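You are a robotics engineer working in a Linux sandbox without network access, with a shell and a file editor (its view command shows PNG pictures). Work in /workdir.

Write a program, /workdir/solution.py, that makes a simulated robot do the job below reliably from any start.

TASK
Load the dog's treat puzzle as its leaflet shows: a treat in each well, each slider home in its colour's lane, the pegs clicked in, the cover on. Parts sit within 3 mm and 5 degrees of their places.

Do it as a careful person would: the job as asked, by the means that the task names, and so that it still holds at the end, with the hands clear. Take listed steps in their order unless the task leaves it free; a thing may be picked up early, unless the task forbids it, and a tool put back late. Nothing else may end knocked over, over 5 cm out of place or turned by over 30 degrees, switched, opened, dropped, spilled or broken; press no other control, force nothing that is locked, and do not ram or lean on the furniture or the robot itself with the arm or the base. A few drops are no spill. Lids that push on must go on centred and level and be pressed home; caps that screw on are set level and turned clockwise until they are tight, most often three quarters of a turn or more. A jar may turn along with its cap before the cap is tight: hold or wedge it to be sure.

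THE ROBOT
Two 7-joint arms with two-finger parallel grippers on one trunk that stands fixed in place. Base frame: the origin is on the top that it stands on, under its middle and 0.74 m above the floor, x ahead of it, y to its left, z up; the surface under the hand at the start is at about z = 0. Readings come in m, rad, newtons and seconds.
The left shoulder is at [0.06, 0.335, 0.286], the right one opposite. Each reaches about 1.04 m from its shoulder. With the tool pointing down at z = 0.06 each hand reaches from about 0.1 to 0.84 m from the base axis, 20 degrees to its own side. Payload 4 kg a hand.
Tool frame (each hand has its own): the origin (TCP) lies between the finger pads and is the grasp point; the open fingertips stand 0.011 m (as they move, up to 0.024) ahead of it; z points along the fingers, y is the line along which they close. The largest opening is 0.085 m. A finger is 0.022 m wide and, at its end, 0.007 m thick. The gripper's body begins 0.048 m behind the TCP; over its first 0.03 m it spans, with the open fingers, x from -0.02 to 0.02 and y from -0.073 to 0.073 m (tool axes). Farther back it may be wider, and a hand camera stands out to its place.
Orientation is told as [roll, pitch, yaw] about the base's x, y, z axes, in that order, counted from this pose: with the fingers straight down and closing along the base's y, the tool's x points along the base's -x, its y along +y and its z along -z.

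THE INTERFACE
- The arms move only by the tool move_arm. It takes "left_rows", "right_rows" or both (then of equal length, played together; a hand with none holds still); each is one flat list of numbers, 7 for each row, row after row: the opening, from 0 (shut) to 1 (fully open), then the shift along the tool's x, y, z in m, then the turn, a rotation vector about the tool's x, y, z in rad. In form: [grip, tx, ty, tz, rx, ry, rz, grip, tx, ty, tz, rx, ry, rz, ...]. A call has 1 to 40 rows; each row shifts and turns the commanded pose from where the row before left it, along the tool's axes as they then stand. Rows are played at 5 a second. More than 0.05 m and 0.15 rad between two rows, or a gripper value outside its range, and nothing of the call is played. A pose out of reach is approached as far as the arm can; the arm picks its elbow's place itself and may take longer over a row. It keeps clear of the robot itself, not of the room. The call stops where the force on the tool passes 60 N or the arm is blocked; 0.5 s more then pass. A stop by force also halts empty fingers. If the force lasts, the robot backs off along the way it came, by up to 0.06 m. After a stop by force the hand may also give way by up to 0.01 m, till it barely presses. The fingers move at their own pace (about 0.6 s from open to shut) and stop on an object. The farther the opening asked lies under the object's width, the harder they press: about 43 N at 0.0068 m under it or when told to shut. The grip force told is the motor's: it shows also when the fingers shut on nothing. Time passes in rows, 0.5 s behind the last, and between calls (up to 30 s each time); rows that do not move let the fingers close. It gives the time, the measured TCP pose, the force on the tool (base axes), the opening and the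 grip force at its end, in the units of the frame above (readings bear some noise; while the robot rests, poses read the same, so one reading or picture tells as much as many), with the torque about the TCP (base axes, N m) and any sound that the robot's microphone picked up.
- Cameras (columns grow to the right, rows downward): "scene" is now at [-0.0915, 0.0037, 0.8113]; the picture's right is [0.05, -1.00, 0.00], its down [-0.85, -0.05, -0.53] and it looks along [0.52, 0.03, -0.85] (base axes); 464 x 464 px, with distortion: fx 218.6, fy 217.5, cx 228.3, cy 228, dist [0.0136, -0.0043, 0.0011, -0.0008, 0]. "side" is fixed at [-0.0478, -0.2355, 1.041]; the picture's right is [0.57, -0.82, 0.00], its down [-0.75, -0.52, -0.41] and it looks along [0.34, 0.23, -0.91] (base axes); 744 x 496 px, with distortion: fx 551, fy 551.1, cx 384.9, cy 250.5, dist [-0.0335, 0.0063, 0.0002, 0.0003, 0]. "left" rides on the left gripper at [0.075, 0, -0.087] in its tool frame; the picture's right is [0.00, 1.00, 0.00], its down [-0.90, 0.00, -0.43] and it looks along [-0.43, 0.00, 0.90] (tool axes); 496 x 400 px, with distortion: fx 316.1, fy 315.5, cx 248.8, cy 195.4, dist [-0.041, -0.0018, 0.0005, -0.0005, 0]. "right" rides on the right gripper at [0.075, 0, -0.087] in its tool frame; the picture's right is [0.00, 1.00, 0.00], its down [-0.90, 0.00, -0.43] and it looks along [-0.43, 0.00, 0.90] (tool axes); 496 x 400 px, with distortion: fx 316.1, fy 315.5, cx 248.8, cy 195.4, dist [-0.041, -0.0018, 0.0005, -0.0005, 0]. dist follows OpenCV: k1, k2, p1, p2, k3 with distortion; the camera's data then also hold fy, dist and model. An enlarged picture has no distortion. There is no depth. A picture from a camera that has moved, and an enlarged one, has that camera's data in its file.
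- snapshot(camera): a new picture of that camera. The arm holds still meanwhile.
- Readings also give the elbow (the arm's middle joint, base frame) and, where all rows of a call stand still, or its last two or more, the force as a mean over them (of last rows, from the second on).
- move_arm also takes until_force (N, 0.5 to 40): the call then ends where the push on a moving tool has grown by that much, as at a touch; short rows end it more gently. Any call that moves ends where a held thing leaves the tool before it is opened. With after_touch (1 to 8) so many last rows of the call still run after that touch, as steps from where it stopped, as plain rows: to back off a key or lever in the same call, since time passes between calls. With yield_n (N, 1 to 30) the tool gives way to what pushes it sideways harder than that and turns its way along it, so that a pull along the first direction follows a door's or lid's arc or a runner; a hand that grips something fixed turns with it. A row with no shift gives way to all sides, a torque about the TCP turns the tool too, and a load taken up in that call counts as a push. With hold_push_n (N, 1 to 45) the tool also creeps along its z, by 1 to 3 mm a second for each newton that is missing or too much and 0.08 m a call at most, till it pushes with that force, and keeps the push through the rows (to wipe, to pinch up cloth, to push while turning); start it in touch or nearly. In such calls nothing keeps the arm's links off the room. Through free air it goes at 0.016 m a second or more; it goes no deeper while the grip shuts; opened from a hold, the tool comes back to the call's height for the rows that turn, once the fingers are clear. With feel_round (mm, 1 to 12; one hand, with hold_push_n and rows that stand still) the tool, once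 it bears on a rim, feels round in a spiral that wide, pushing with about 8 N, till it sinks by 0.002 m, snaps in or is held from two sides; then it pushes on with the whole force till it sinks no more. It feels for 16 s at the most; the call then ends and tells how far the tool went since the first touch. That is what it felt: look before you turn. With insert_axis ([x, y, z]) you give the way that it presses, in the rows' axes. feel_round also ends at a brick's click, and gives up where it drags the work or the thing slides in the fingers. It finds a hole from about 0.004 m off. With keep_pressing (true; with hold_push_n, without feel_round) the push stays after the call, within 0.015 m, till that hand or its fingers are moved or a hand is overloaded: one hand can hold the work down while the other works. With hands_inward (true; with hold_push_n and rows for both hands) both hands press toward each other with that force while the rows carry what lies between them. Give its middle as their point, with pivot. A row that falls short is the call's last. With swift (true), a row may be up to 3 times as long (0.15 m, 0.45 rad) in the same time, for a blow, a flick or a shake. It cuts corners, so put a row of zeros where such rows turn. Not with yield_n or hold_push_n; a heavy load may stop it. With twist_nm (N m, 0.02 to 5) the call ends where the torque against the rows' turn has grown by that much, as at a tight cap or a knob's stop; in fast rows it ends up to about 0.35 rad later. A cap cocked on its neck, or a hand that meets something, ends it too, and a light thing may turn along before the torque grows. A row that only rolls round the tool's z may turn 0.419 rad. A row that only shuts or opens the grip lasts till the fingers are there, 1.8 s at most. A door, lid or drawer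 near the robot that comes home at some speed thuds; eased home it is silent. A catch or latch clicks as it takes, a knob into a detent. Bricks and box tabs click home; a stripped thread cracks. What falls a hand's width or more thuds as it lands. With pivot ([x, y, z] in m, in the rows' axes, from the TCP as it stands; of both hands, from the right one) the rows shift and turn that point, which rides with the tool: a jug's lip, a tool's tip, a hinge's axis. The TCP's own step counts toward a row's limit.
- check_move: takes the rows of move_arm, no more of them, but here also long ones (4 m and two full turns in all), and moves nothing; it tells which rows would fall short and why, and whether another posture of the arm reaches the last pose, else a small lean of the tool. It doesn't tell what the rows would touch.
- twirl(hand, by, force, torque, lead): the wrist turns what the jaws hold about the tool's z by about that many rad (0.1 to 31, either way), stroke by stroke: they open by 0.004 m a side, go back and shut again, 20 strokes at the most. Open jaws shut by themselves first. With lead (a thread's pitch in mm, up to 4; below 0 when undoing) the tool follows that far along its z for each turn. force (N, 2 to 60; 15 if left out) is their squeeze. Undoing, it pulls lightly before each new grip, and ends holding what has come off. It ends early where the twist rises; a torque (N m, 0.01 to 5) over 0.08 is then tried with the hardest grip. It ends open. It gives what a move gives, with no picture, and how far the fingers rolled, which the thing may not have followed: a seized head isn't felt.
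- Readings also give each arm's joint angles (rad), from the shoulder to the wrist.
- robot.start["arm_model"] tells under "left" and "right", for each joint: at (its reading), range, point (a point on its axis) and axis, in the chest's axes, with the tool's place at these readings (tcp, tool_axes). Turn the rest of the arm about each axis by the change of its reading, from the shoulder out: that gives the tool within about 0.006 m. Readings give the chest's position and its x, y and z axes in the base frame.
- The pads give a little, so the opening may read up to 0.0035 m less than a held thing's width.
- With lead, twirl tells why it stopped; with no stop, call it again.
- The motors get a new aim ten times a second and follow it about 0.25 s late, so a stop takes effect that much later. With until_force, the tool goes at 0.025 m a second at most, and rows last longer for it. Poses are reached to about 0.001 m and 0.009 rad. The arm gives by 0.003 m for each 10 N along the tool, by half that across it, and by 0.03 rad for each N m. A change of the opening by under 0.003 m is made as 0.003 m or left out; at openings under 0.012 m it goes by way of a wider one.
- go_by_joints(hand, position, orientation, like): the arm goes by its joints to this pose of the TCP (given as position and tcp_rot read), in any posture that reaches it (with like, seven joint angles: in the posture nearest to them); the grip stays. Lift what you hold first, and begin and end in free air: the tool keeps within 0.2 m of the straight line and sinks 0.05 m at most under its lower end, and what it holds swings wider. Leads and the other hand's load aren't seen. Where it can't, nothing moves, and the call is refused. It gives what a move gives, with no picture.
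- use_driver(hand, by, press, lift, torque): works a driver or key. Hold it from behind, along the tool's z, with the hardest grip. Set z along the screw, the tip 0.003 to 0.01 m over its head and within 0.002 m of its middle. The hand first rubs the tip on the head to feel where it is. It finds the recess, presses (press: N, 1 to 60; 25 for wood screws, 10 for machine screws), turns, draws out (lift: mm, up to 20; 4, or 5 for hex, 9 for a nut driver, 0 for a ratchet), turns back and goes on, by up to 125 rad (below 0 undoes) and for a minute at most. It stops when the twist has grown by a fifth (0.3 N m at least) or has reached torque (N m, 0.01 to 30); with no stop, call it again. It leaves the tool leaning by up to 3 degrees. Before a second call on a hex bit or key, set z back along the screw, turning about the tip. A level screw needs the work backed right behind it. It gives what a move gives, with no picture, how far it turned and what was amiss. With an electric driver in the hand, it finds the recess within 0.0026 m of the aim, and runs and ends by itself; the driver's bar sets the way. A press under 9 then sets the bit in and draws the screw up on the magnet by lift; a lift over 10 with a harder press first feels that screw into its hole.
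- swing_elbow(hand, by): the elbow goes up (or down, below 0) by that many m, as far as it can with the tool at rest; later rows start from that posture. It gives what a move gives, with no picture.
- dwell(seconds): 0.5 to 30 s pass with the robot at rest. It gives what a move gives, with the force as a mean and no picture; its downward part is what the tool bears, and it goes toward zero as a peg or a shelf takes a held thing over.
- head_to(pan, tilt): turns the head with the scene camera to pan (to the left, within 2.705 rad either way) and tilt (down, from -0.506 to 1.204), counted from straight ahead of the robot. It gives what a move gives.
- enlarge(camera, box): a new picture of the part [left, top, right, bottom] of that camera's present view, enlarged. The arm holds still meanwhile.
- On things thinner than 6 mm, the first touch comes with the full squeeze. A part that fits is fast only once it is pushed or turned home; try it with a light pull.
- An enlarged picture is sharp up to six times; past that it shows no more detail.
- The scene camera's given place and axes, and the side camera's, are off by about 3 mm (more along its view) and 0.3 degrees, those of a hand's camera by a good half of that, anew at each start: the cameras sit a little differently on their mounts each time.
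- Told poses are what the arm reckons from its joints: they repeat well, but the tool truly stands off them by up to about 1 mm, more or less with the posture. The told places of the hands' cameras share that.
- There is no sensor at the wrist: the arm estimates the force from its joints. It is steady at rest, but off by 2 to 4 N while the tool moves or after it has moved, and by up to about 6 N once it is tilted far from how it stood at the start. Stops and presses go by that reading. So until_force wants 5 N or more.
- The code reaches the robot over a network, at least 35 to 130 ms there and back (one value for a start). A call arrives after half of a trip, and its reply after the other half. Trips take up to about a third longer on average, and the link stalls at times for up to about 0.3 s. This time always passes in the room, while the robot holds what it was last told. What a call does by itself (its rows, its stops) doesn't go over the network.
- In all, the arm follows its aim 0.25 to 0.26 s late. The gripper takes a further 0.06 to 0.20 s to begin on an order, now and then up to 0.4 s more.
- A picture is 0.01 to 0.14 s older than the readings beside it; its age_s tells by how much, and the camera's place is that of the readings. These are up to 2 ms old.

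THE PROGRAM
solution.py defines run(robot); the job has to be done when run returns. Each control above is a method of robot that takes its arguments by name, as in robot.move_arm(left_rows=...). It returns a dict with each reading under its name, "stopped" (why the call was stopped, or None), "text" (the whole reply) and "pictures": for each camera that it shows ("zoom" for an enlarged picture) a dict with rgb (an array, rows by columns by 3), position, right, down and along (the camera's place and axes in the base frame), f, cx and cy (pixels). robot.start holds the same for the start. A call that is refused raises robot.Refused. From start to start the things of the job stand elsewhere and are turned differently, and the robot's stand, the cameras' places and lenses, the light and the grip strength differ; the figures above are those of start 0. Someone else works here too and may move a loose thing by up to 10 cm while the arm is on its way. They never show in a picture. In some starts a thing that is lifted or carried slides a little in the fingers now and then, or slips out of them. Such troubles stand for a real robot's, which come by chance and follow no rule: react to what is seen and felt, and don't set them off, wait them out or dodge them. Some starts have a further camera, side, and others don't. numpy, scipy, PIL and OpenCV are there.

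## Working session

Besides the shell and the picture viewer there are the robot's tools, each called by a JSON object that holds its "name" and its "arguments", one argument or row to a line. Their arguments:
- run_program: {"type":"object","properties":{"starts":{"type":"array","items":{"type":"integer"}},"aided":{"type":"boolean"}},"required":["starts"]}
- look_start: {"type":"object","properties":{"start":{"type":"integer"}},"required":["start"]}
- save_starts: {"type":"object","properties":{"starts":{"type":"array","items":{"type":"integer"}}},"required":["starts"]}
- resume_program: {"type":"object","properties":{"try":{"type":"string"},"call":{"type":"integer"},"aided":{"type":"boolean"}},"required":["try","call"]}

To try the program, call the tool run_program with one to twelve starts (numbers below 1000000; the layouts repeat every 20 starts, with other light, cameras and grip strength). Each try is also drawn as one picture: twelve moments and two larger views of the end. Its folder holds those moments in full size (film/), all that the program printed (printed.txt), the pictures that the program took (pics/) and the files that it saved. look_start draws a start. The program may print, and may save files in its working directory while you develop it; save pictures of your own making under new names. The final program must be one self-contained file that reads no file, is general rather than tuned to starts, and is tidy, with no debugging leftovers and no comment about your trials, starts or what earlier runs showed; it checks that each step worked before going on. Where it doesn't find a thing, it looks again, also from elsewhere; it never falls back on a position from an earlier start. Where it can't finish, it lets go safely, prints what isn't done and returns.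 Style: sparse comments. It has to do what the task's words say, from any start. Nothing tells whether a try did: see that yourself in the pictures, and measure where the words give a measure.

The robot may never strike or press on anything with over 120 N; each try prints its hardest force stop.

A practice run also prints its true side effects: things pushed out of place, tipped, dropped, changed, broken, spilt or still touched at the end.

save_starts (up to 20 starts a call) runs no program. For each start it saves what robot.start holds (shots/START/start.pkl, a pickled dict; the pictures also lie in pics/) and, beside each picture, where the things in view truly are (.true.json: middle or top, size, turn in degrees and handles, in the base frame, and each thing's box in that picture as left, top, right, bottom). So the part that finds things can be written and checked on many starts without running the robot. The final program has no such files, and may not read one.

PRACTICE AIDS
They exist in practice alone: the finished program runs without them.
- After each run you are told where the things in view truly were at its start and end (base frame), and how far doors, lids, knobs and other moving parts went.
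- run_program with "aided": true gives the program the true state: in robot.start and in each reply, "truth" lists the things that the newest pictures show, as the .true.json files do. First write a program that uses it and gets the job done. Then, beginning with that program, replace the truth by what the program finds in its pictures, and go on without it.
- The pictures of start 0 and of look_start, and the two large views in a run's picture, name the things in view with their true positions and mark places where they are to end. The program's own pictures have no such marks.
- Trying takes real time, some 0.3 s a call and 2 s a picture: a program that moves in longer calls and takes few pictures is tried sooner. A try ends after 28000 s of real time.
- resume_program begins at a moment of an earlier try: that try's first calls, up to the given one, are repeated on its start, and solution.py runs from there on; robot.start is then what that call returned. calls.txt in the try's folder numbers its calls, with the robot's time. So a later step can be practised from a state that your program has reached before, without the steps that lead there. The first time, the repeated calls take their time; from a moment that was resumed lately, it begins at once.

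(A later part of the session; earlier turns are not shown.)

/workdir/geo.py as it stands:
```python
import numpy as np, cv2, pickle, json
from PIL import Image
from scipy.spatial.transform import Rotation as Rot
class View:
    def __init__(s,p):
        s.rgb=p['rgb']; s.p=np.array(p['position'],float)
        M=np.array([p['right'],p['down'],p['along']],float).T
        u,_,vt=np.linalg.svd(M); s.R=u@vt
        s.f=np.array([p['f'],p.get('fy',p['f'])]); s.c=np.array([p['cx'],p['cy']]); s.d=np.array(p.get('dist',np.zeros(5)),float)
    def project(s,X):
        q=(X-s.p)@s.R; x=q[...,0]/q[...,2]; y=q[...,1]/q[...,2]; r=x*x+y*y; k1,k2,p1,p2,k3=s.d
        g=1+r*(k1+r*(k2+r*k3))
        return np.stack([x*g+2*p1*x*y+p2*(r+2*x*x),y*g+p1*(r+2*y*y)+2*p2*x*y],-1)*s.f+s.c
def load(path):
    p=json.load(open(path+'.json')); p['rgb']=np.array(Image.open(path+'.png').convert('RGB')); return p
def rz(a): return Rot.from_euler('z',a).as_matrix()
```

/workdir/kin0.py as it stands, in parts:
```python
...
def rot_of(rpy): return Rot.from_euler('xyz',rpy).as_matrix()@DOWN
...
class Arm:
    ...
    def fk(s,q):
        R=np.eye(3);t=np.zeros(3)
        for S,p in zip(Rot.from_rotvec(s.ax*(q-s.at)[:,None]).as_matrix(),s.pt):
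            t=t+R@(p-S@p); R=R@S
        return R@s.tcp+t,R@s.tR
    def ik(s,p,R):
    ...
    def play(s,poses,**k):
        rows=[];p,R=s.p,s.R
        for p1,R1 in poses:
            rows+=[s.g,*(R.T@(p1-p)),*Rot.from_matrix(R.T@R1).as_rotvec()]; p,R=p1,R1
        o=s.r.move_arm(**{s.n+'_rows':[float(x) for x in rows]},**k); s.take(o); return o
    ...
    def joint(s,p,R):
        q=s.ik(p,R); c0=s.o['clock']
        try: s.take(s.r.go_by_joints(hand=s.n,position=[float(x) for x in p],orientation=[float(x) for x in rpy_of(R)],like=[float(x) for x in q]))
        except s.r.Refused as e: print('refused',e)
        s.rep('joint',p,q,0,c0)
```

```bash
cd /workdir
cat > /tmp/x.py <<'EOF'
import sys; sys.path.insert(0,'/workdir')
from geo import *
L=pickle.load(open('runs/004_start0/log.pkl','rb'))
out=[]
for k in (22,23,25,27):
    v=View(L[k]['pic']); s=4000
    xs=np.arange(-0.1,0.12,1/s) if k==22 else np.arange(-0.08,0.08,1/s); zs=np.arange(-0.19,0.03,1/s)
    X,Z=np.meshgrid(xs,zs); uv=v.project(np.stack([0.3-X,X*0+0.15,0.2-Z],-1)).astype(np.float32)
    im=cv2.remap(v.rgb,uv[...,0],uv[...,1],cv2.INTER_CUBIC); im=np.clip((im/255.)**0.6*255,0,255).astype(np.uint8)
    for x in range(-100,121,10):
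        for z in range(-190,31,10):
            cv2.circle(im,(int((x-xs[0]*1000)*4),int((z+190)*4)),3 if x%50==0 and z%50==0 else 1,(0,255,255) if x or z else (255,0,0),-1)
    out.append(im)
Image.fromarray(np.hstack(out)).resize((1960,616)).save('pics/m1.png')
EOF
python3 /tmp/x.py
```

```text
(no output)
```

View /workdir/pics/m1.png

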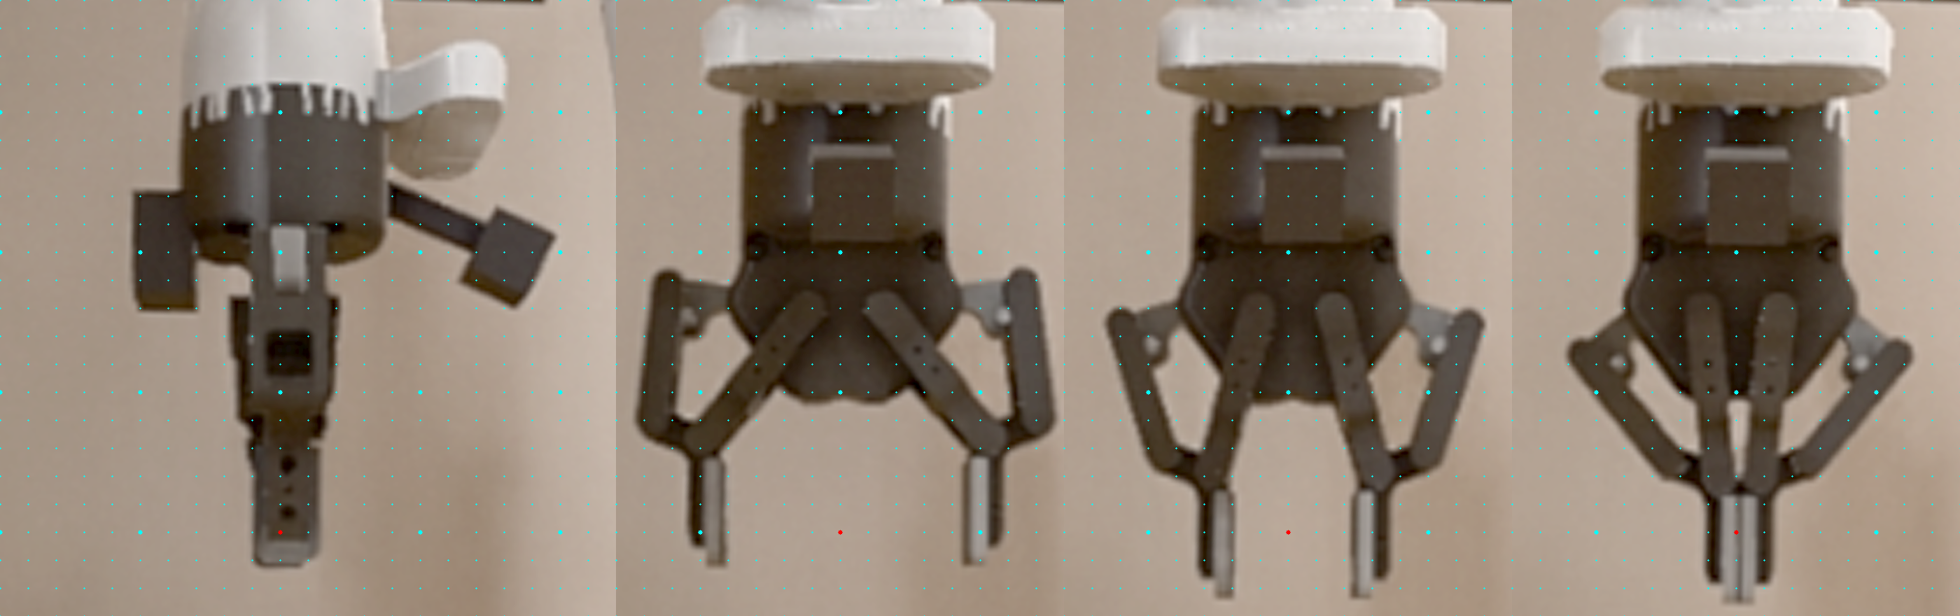

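```bash
cd /workdir
cat > shape.py <<'EOF'
from geo import *
from scipy.optimize import least_squares
from scipy.ndimage import map_coordinates
import copy
L=pickle.load(open('runs/004_start0/log.pkl','rb'))
def rev(*prof,n=64):
    t=np.arange(n)*2*np.pi/n
    return np.vstack([np.c_[r*np.cos(t),r*np.sin(t),t*0+z] for r,z in prof])/1000
def slab(a,b,z0,z1,c):
    return np.array([[sx*(a-c*(k!=0)),sy*(b-c*(k!=1)),z+sz*c*(k!=2)] for sx in (-1,1) for sy in (-1,1) for z,sz in ((z0,1),(z1,-1)) for k in range(3)])/1000
def contour(pieces,v,R,t,step=4):
    H=[];out=[]
    for P in pieces:
        uv=v.project(P@R.T+t).astype(np.float32); h=cv2.convexHull(uv,returnPoints=False)[:,0]; H.append((h,uv[h]))
    for k,(h,uv) in enumerate(H):
        e=np.roll(uv,-1,0)-uv; l=np.linalg.norm(e,axis=1); c=np.r_[0,np.cumsum(l)]; s=np.arange(0.1,c[-1],step); i=np.searchsorted(c,s)-1; f=(s-c[i])/l[i]
        q=uv[i]+f[:,None]*e[i]; n=np.c_[e[i,1],-e[i,0]]/l[i,None]
        ok=np.array([all(cv2.pointPolygonTest(H[j][1],tuple(map(float,x)),True)<-2 for j in range(len(H)) if j!=k) for x in q])
        out.append((k,h[i][ok],np.roll(h,-1)[i][ok],f[ok],q[ok],n[ok]))
    return out
def fit(build,D,views,R0,t0,flat,name,feat):
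    names=list(D); x0=np.r_[[D[n] for n in names],np.zeros(3),np.zeros(2*len(views))].astype(float); x=x0.copy()
    def un(x,k):
        r=x[len(names):]; w=r[:3]/100*([0,0,1] if flat else 1)
        return build(**dict(zip(names,x[:len(names)]))),Rot.from_rotvec(w).as_matrix()@R0,t0+np.r_[r[3+2*k:5+2*k],0]/1000
    for m in (50,40,30,20,12,8,5,4,4):
        obs=[]
        for k,v in enumerate(views):
            P,R,t=un(x,k); F=cv2.GaussianBlur(feat(v.rgb.astype(np.float32)+8),(0,0),1.)
            for j,a,b,f,q,n in contour(P,v,R,t):
                if not len(q): continue
                s=np.arange(-m-2,m+2.01,0.25); g=q[:,None]+s[None,:,None]*n[:,None]; pr=map_coordinates(F,[g[...,1],g[...,0]],order=1,mode='nearest')
                d=pr[:,:-16]-pr[:,16:]; i=d.argmax(1); obs.append((k,j,a,b,f,q+s[8:-8][i][:,None]*n,n))
        def res(x):
            r=[]
            for k,j,a,b,f,q,n in obs:
                P,R,t=un(x,k); X=P[j][a]*(1-f[:,None])+P[j][b]*f[:,None]; r.append(np.sum((views[k].project(X@R.T+t)-q)*n,1))
            return np.concatenate(r+[(x-x0)[:len(names)]*(30 if m>15 else 0.5)])
        x=least_squares(res,x,loss='cauchy',f_scale=max(0.7,m/5),max_nfev=10).x
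    print(name,{n:round(float(a),2) for n,a in zip(names,x)},x[len(names):].round(2),np.median(abs(res(x))).round(2))
    ims=[]
    for k,v in enumerate(views):
        im=v.rgb.copy(); P,R,t=un(x,k)
        for c in contour(P,v,R,t):
            for u in c[4]: im[int(np.clip(round(u[1]),0,im.shape[0]-1)),int(np.clip(round(u[0]),0,495))]=(0,255,255)
        ims.append(im[:394])
    return ims
V=lambda *k:[View(l['pic']) for l in (L[i] for i in k)]
ims=[]
ims+=fit(lambda r,rs,top,sh,c1,c1r,c2,cs,csr,bot:[rev((r-c2,sh),(r,sh+c2),(r,top-c1),(r-c1r,top)),rev((rs-csr,bot),(rs,bot+cs),(rs,sh+1))],dict(r=11,rs=4.8,top=24,sh=-10,c1=3,c1r=3,c2=1,cs=1,csr=1,bot=-24),V(12,15),rz(np.radians(142))@Rot.from_euler('y',np.pi/2).as_matrix(),np.array([0.292,0.298,0.021]),True,'peg',lambda i:np.log(i[...,0]*i[...,2]/i[...,1]**1.2))
ims+=fit(lambda r,h,c,cr:[rev((r-cr,-8),(r,-8+c),(r,h-c),(r-cr,h))],dict(r=13,h=8,c=2,cr=2),V(13,16),np.eye(3),np.array([0.283,0.387,0.018]),True,'treat',lambda i:np.log(i[...,0]/i[...,1]))
ims+=fit(lambda a,b,th,c,r,ck:[slab(a,b,-15,-15+th,c),rev((r,-9),(r,15-ck),(r-ck,15))],dict(a=22.5,b=28,th=7,c=1,r=9,ck=2),V(18,20),rz(np.radians(84)),np.array([0.282,-0.238,0.025]),True,'slider',lambda i:np.log(i[...,0]/i[...,2]))
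Image.fromarray(np.vstack([np.hstack(ims[:3]),np.hstack(ims[3:])])).save('pics/m1.png')
EOF
python3 shape.py
```

```text
peg {'r': 11.15, 'rs': 5.13, 'top': 24.09, 'sh': -9.96, 'c1': 3.94, 'c1r': 3.97, 'c2': 0.9, 'cs': 1.26, 'csr': 1.22, 'bot': -24.12} [-7.35892417e+07  1.01595855e+08  2.51000000e+00  2.44000000e+00
 -2.79000000e+00  2.18000000e+00 -2.90000000e+00] 0.21
treat {'r': 13.11, 'h': 7.77, 'c': 2.49, 'cr': 2.0} [ 5.73410616e+06  1.48075022e+07 -2.76000000e+00  3.43000000e+00
 -2.21000000e+00  3.05000000e+00 -2.30000000e+00] 0.27
slider {'a': 22.15, 'b': 27.47, 'th': 6.84, 'c': 1.09, 'r': 9.0, 'ck': 2.0} [ 1.61823842e+10  3.63015332e+10  1.28000000e+00  8.50000000e-01
  4.00000000e-01 -1.08000000e+00  3.30000000e-01] 0.27
```

View /workdir/pics/m1.png

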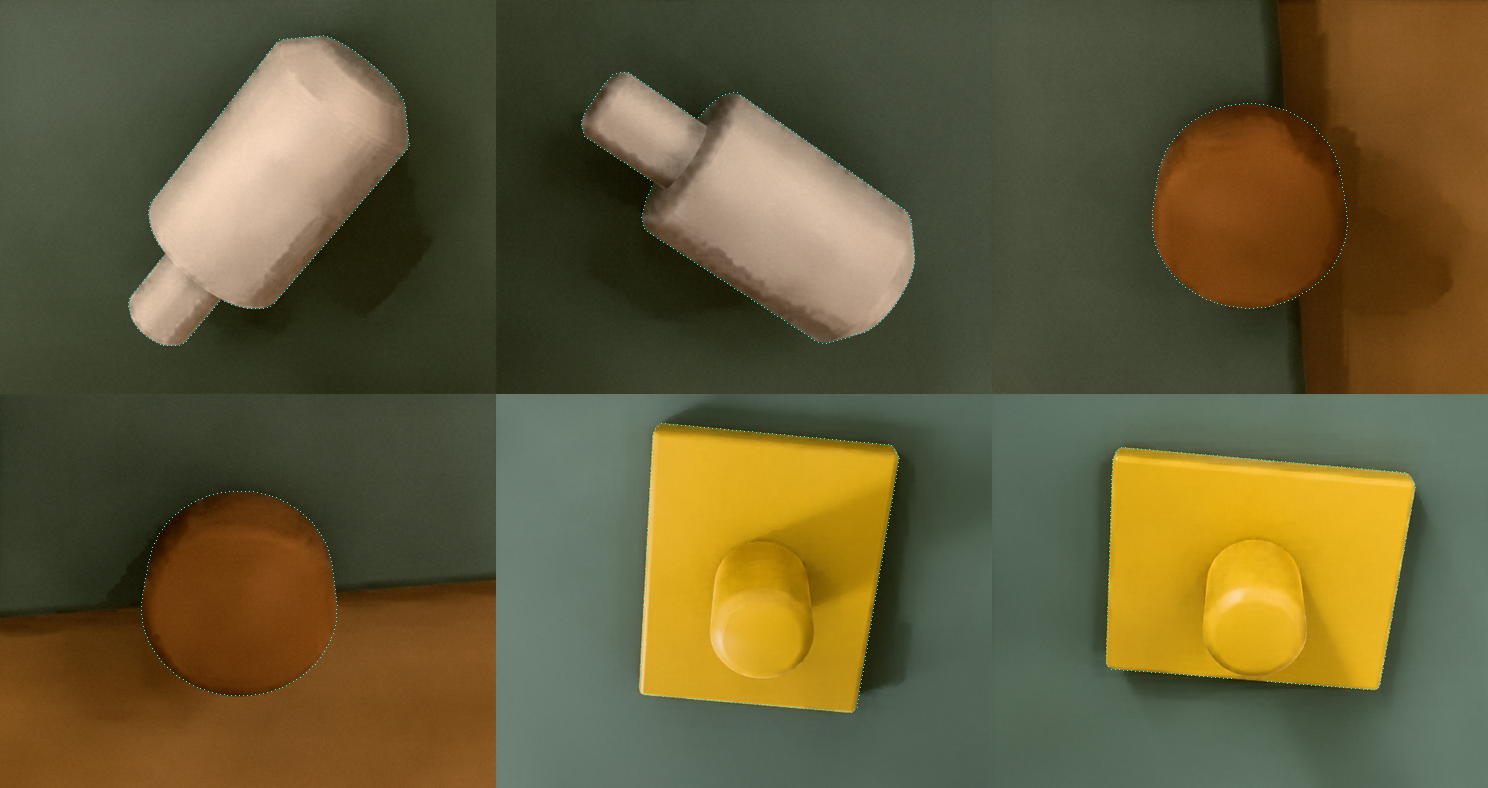

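```bash
cd /workdir
cat kin0.py > solution.py; cat >> solution.py <<'EOF'
def run(robot):
    L=Arm(robot,'left'); Rr=Arm(robot,'right'); LOG=[]
    Y=lambda d: rot_of([0,0,np.radians(d)])
    def shot(A,tag,box=None):
        o=robot.snapshot(camera=A.n) if box is None else robot.enlarge(camera=A.n,box=box)
        LOG.append(dict(tag=tag,arm=A.n,pic=list(o['pictures'].values())[0],p=A.p,R=A.R,qs=(L.q,Rr.q),w=A.o[A.n+'_width']))
    A0=[L,Rr]
    for A in A0: A.rep=lambda *a:None
    for A in (Rr,L):
        A.play([(A.p+(np.array([A.p[0]-0.02,A.p[1],0.35])-A.p)*k/3,A.R) for k in (1,2,3)])
    for A in (Rr,L):
        q=A.ik([0.35,A.sg*0.33,0.34],Y(180)); q[6]=np.clip(A.q[6],-2.4,2.4); A.joint(*A.fk(q))
    Rr.joint([0.33,-0.405,0.33],Y(-90)); 
    L.joint([0.33,0.345,0.33],Y(90)); shot(L,'survey'); shot(Rr,'survey')
    Rr.joint([0.33,-0.155,0.33],Y(-90)); shot(Rr,'survey'); Rr.joint([0.33,-0.405,0.33],Y(-90))
    for y in (0.095,-0.125): L.joint([0.33,y,0.33],Y(90)); shot(L,'survey')
    T=robot.start['truth']
    c=np.array([t['centre'] for t in T if t['name']=='treat puzzle'][0])
    for d in (90,190,290): L.joint([c[0],c[1],0.19],Y(d)); shot(L,'puzzle')
    L.joint([0.33,0.345,0.33],Y(90))
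    cov=[t for t in T if t['name']=='round cover']
    if cov and cov[0]['tilt']==0 and cov[0]['centre'][0]<0.38 and np.hypot(cov[0]['centre'][0]-0.06,cov[0]['centre'][1]+0.33)>0.26:
        c=np.array(cov[0]['centre'])
        Rr.joint([c[0],c[1],0.11],Y(-90)); shot(Rr,'cover',[168,130,328,260])
        Rr.joint([c[0],c[1],0.11],Y(180)); shot(Rr,'cover',[168,130,328,260])
        Rr.joint([c[0],c[1]+0.06,0.09],Y(-90)); shot(Rr,'cover',[168,220,328,350])
    pickle.dump(dict(log=LOG,truth=T,start={k:v for k,v in robot.start.items() if k!='pictures'}),open('log.pkl','wb'))
EOF
```

```text
(no output)
```

{"name": "run_program", "arguments": {
  "starts": [21,22,26,30],
  "aided": true
}}

```text
start 21: the program ran to its end; ended at 67 s after 28 calls; force stops 0; side effects: none; picture: runs/006_start21/film.png
truly, at the start (base frame, m): treat puzzle middle [0.302, -0.048, 0.019], turned 33.0 degrees; round dog treat middle [0.302, 0.156, 0.018], turned -12.0 degrees; round dog treat middle [0.479, 0.183, 0.011], turned -12.0 degrees; round dog treat middle [0.212, 0.164, 0.008], turned 13.0 degrees; round dog treat middle [0.451, 0.33, 0.018], turned -37.0 degrees; red slider middle [0.408, -0.412, 0.025], turned 58.0 degrees; yellow slider middle [0.214, -0.443, 0.021], turned -2.0 degrees; blue slider middle [0.232, -0.315, 0.025], turned 102.0 degrees; round cover middle [0.33, -0.314, 0.035], turned -57.0 degrees; locking peg middle [0.383, 0.351, 0.011], turned 103.0 degrees; locking peg middle [0.332, 0.213, 0.021], turned -170.0 degrees; locking peg middle [0.437, 0.19, 0.021], turned -28.0 degrees; treat puzzle leaflet middle [0.616, 0.183, 0.133], turned -89.0 degrees; treat board middle [0.345, 0.225, 0.012], turned -90.0 degrees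; oil lamp leaflet middle [0.619, -0.3, 0.133], turned -90.0 degrees; slider board middle [0.335, -0.348, 0.005], turned -79.0 degrees
truly, at the end (base frame, m): treat puzzle middle [0.302, -0.048, 0.019], turned 33.0 degrees; round dog treat middle [0.302, 0.156, 0.018], turned -12.0 degrees; round dog treat middle [0.479, 0.183, 0.011], turned -12.0 degrees; round dog treat middle [0.212, 0.164, 0.008], turned 13.0 degrees; round dog treat middle [0.451, 0.33, 0.018], turned -37.0 degrees; red slider middle [0.408, -0.412, 0.025], turned 58.0 degrees; yellow slider middle [0.214, -0.443, 0.021], turned -2.0 degrees; blue slider middle [0.232, -0.315, 0.025], turned 102.0 degrees; round cover middle [0.33, -0.314, 0.035], turned -57.0 degrees; locking peg middle [0.383, 0.351, 0.011], turned 103.0 degrees; locking peg middle [0.332, 0.213, 0.021], turned -170.0 degrees; locking peg middle [0.437, 0.19, 0.021], turned -28.0 degrees; slider board middle [0.335, -0.348, 0.005], turned -79.0 degrees; oil lamp leaflet middle [0.619, -0.3, 0.133], turned -90.0 degrees; treat board middle [0.345, 0.225, 0.012], turned -90.0 degrees; treat puzzle leaflet middle [0.616, 0.183, 0.133], turned -89.0 degrees

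start 22: the program ran to its end; ended at 76 s after 28 calls; force stops 0; side effects: none; picture: runs/006_start22/film.png
truly, at the start (base frame, m): treat puzzle middle [0.315, -0.15, 0.019], turned -90.0 degrees; round dog treat middle [0.366, 0.128, 0.018], turned -152.0 degrees; round dog treat middle [0.228, 0.196, 0.018], turned 75.0 degrees; round dog treat middle [0.166, 0.074, 0.018], turned 37.0 degrees; round dog treat middle [0.349, 0.217, 0.018], turned 108.0 degrees; red slider middle [0.383, -0.526, 0.025], turned 39.0 degrees; yellow slider middle [0.303, -0.355, 0.025], turned -76.0 degrees; blue slider middle [0.22, -0.503, 0.025], turned -64.0 degrees; round cover middle [0.361, -0.443, 0.035], turned -111.0 degrees; locking peg middle [0.331, 0.08, 0.021], turned 100.0 degrees; locking peg middle [0.245, 0.057, 0.021], turned 52.0 degrees; locking peg middle [0.183, 0.025, 0.019], turned -37.0 degrees; oil lamp leaflet middle [0.569, -0.4, 0.133], turned -90.0 degrees; treat puzzle leaflet middle [0.541, 0.138, 0.133], turned -95.0 degrees; slider board middle [0.294, -0.461, 0.005], turned -79.0 degrees
truly, at the end (base frame, m): treat puzzle middle [0.315, -0.15, 0.019], turned -90.0 degrees; round dog treat middle [0.366, 0.128, 0.018], turned -152.0 degrees; round dog treat middle [0.228, 0.196, 0.018], turned 75.0 degrees; round dog treat middle [0.166, 0.074, 0.018], turned 37.0 degrees; round dog treat middle [0.349, 0.217, 0.018], turned 108.0 degrees; red slider middle [0.383, -0.526, 0.025], turned 39.0 degrees; yellow slider middle [0.303, -0.355, 0.025], turned -76.0 degrees; blue slider middle [0.22, -0.503, 0.025], turned -64.0 degrees; round cover middle [0.361, -0.443, 0.035], turned -111.0 degrees; locking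 peg middle [0.331, 0.08, 0.021], turned 100.0 degrees; locking peg middle [0.245, 0.057, 0.021], turned 52.0 degrees; locking peg middle [0.183, 0.025, 0.019], turned -37.0 degrees; slider board middle [0.294, -0.461, 0.005], turned -79.0 degrees; oil lamp leaflet middle [0.569, -0.4, 0.133], turned -90.0 degrees; treat board middle [0.255, 0.162, 0.012], turned -76.0 degrees; treat puzzle leaflet middle [0.541, 0.138, 0.133], turned -95.0 degrees

start 26: the program ran to its end; ended at 65 s after 22 calls; force stops 0; side effects: none; picture: runs/006_start26/film.png
truly, at the start (base frame, m): treat puzzle middle [0.312, -0.032, 0.019], turned 177.0 degrees; round dog treat middle [0.435, 0.217, 0.018], turned -1.0 degrees; round dog treat middle [0.27, 0.278, 0.018], turned -153.0 degrees; round dog treat middle [0.32, 0.338, 0.012], turned -168.0 degrees; round dog treat middle [0.334, 0.217, 0.018], turned -37.0 degrees; red slider middle [0.229, -0.32, 0.025], turned -118.0 degrees; yellow slider middle [0.381, -0.311, 0.025], turned 41.0 degrees; blue slider middle [0.227, -0.232, 0.025], turned 1.0 degrees; round cover middle [0.311, -0.444, 0.031], turned -142.0 degrees; locking peg middle [0.419, 0.3, 0.021], turned 27.0 degrees; locking peg middle [0.349, 0.074, 0.011], turned -70.0 degrees; locking peg middle [0.499, 0.248, 0.011], turned 170.0 degrees; treat puzzle leaflet middle [0.609, 0.173, 0.133], turned -90.0 degrees; treat board middle [0.334, 0.216, 0.012], turned -92.0 degrees; oil lamp leaflet middle [0.619, -0.3, 0.133], turned -90.0 degrees; slider board middle [0.267, -0.311, 0.005], turned -99.0 degrees
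truly, at the end (base frame, m): treat puzzle middle [0.312, -0.032, 0.019], turned 177.0 degrees; round dog treat middle [0.435, 0.217, 0.018], turned -1.0 degrees; round dog treat middle [0.27, 0.278, 0.018], turned -153.0 degrees; round dog treat middle [0.32, 0.338, 0.012], turned -168.0 degrees; round dog treat middle [0.334, 0.217, 0.018], turned -37.0 degrees; red slider middle [0.229, -0.32, 0.025], turned -118.0 degrees; yellow slider middle [0.381, -0.311, 0.025], turned 41.0 degrees; blue slider middle [0.227, -0.232, 0.025], turned 1.0 degrees; round cover middle [0.311, -0.444, 0.031], turned -142.0 degrees; locking peg middle [0.419, 0.3, 0.021], turned 27.0 degrees; locking peg middle [0.349, 0.074, 0.011], turned -70.0 degrees; locking peg middle [0.499, 0.248, 0.011], turned 170.0 degrees; slider board middle [0.267, -0.311, 0.005], turned -99.0 degrees; treat board middle [0.334, 0.216, 0.012], turned -92.0 degrees; oil lamp leaflet middle [0.619, -0.3, 0.133], turned -90.0 degrees; treat puzzle leaflet middle [0.609, 0.173, 0.133], turned -90.0 degrees

start 30: the program ran to its end; ended at 68 s after 28 calls; force stops 0; side effects: none; picture: runs/006_start30/film.png
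truly, at the start (base frame, m): treat puzzle middle [0.249, -0.142, 0.019], turned 28.0 degrees; round dog treat middle [0.407, 0.204, 0.018], turned -20.0 degrees; round dog treat middle [0.172, 0.189, 0.013], turned 26.0 degrees; round dog treat middle [0.215, 0.142, 0.018], turned -16.0 degrees; round dog treat middle [0.317, 0.062, 0.018], turned -28.0 degrees; red slider middle [0.219, -0.538, 0.025], turned -100.0 degrees; yellow slider middle [0.312, -0.344, 0.025], turned 88.0 degrees; blue slider middle [0.22, -0.398, 0.025], turned -24.0 degrees; round cover middle [0.33, -0.541, 0.035], turned 47.0 degrees; locking peg middle [0.275, 0.245, 0.021], turned 132.0 degrees; locking peg middle [0.321, 0.136, 0.021], turned 166.0 degrees; locking peg middle [0.441, 0.129, 0.011], turned -1.0 degrees; treat puzzle leaflet middle [0.55, 0.108, 0.133], turned -90.0 degrees; oil lamp leaflet middle [0.569, -0.4, 0.133], turned -90.0 degrees; treat board middle [0.301, 0.149, 0.012], turned -90.0 degrees; slider board middle [0.253, -0.456, 0.005], turned -82.0 degrees
truly, at the end (base frame, m): treat puzzle middle [0.249, -0.142, 0.019], turned 28.0 degrees; round dog treat middle [0.407, 0.204, 0.018], turned -20.0 degrees; round dog treat middle [0.172, 0.189, 0.013], turned 26.0 degrees; round dog treat middle [0.215, 0.142, 0.018], turned -16.0 degrees; round dog treat middle [0.317, 0.062, 0.018], turned -28.0 degrees; red slider middle [0.219, -0.538, 0.025], turned -100.0 degrees; yellow slider middle [0.312, -0.344, 0.025], turned 88.0 degrees; blue slider middle [0.22, -0.398, 0.025], turned -24.0 degrees; round cover middle [0.33, -0.541, 0.035], turned 47.0 degrees; locking peg middle [0.275, 0.245, 0.021], turned 132.0 degrees; locking peg middle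 [0.321, 0.136, 0.021], turned 166.0 degrees; locking peg middle [0.441, 0.129, 0.011], turned -1.0 degrees; slider board middle [0.253, -0.456, 0.005], turned -82.0 degrees; oil lamp leaflet middle [0.569, -0.4, 0.133], turned -90.0 degrees; treat board middle [0.301, 0.149, 0.012], turned -90.0 degrees; treat puzzle leaflet middle [0.55, 0.108, 0.133], turned -90.0 degrees
```

```bash
cd /workdir; ls runs
```

```text
002_start2
003_start0
004_start0
005_start0
006_start21
006_start22
006_start26
006_start30
```

```bash
cd /workdir; cat runs/006*/printed.txt; cat > /tmp/x.py <<'EOF'
import sys,glob; sys.path.insert(0,'/workdir')
from geo import *
rows=[];cov=[]
for f in sorted(glob.glob('runs/006*/log.pkl')):
    D=pickle.load(open(f,'rb')); S=[l['pic']['rgb'] for l in D['log'] if l['tag']=='survey']
    rows.append(np.hstack([cv2.resize(S[i],None,fx=.8,fy=.8,interpolation=cv2.INTER_AREA) for i in (0,3,4,2,1)]))
    cov+=[cv2.resize(l['pic']['rgb'],(220,180)) for l in D['log'] if l['tag']=='cover']
c=np.hstack(cov); c=np.pad(c,((0,0),(0,rows[0].shape[1]-c.shape[1]),(0,0)))
Image.fromarray(np.vstack(rows+[c])).save('pics/m1.png')
EOF
python3 /tmp/x.py
```

```text
(no output)
```

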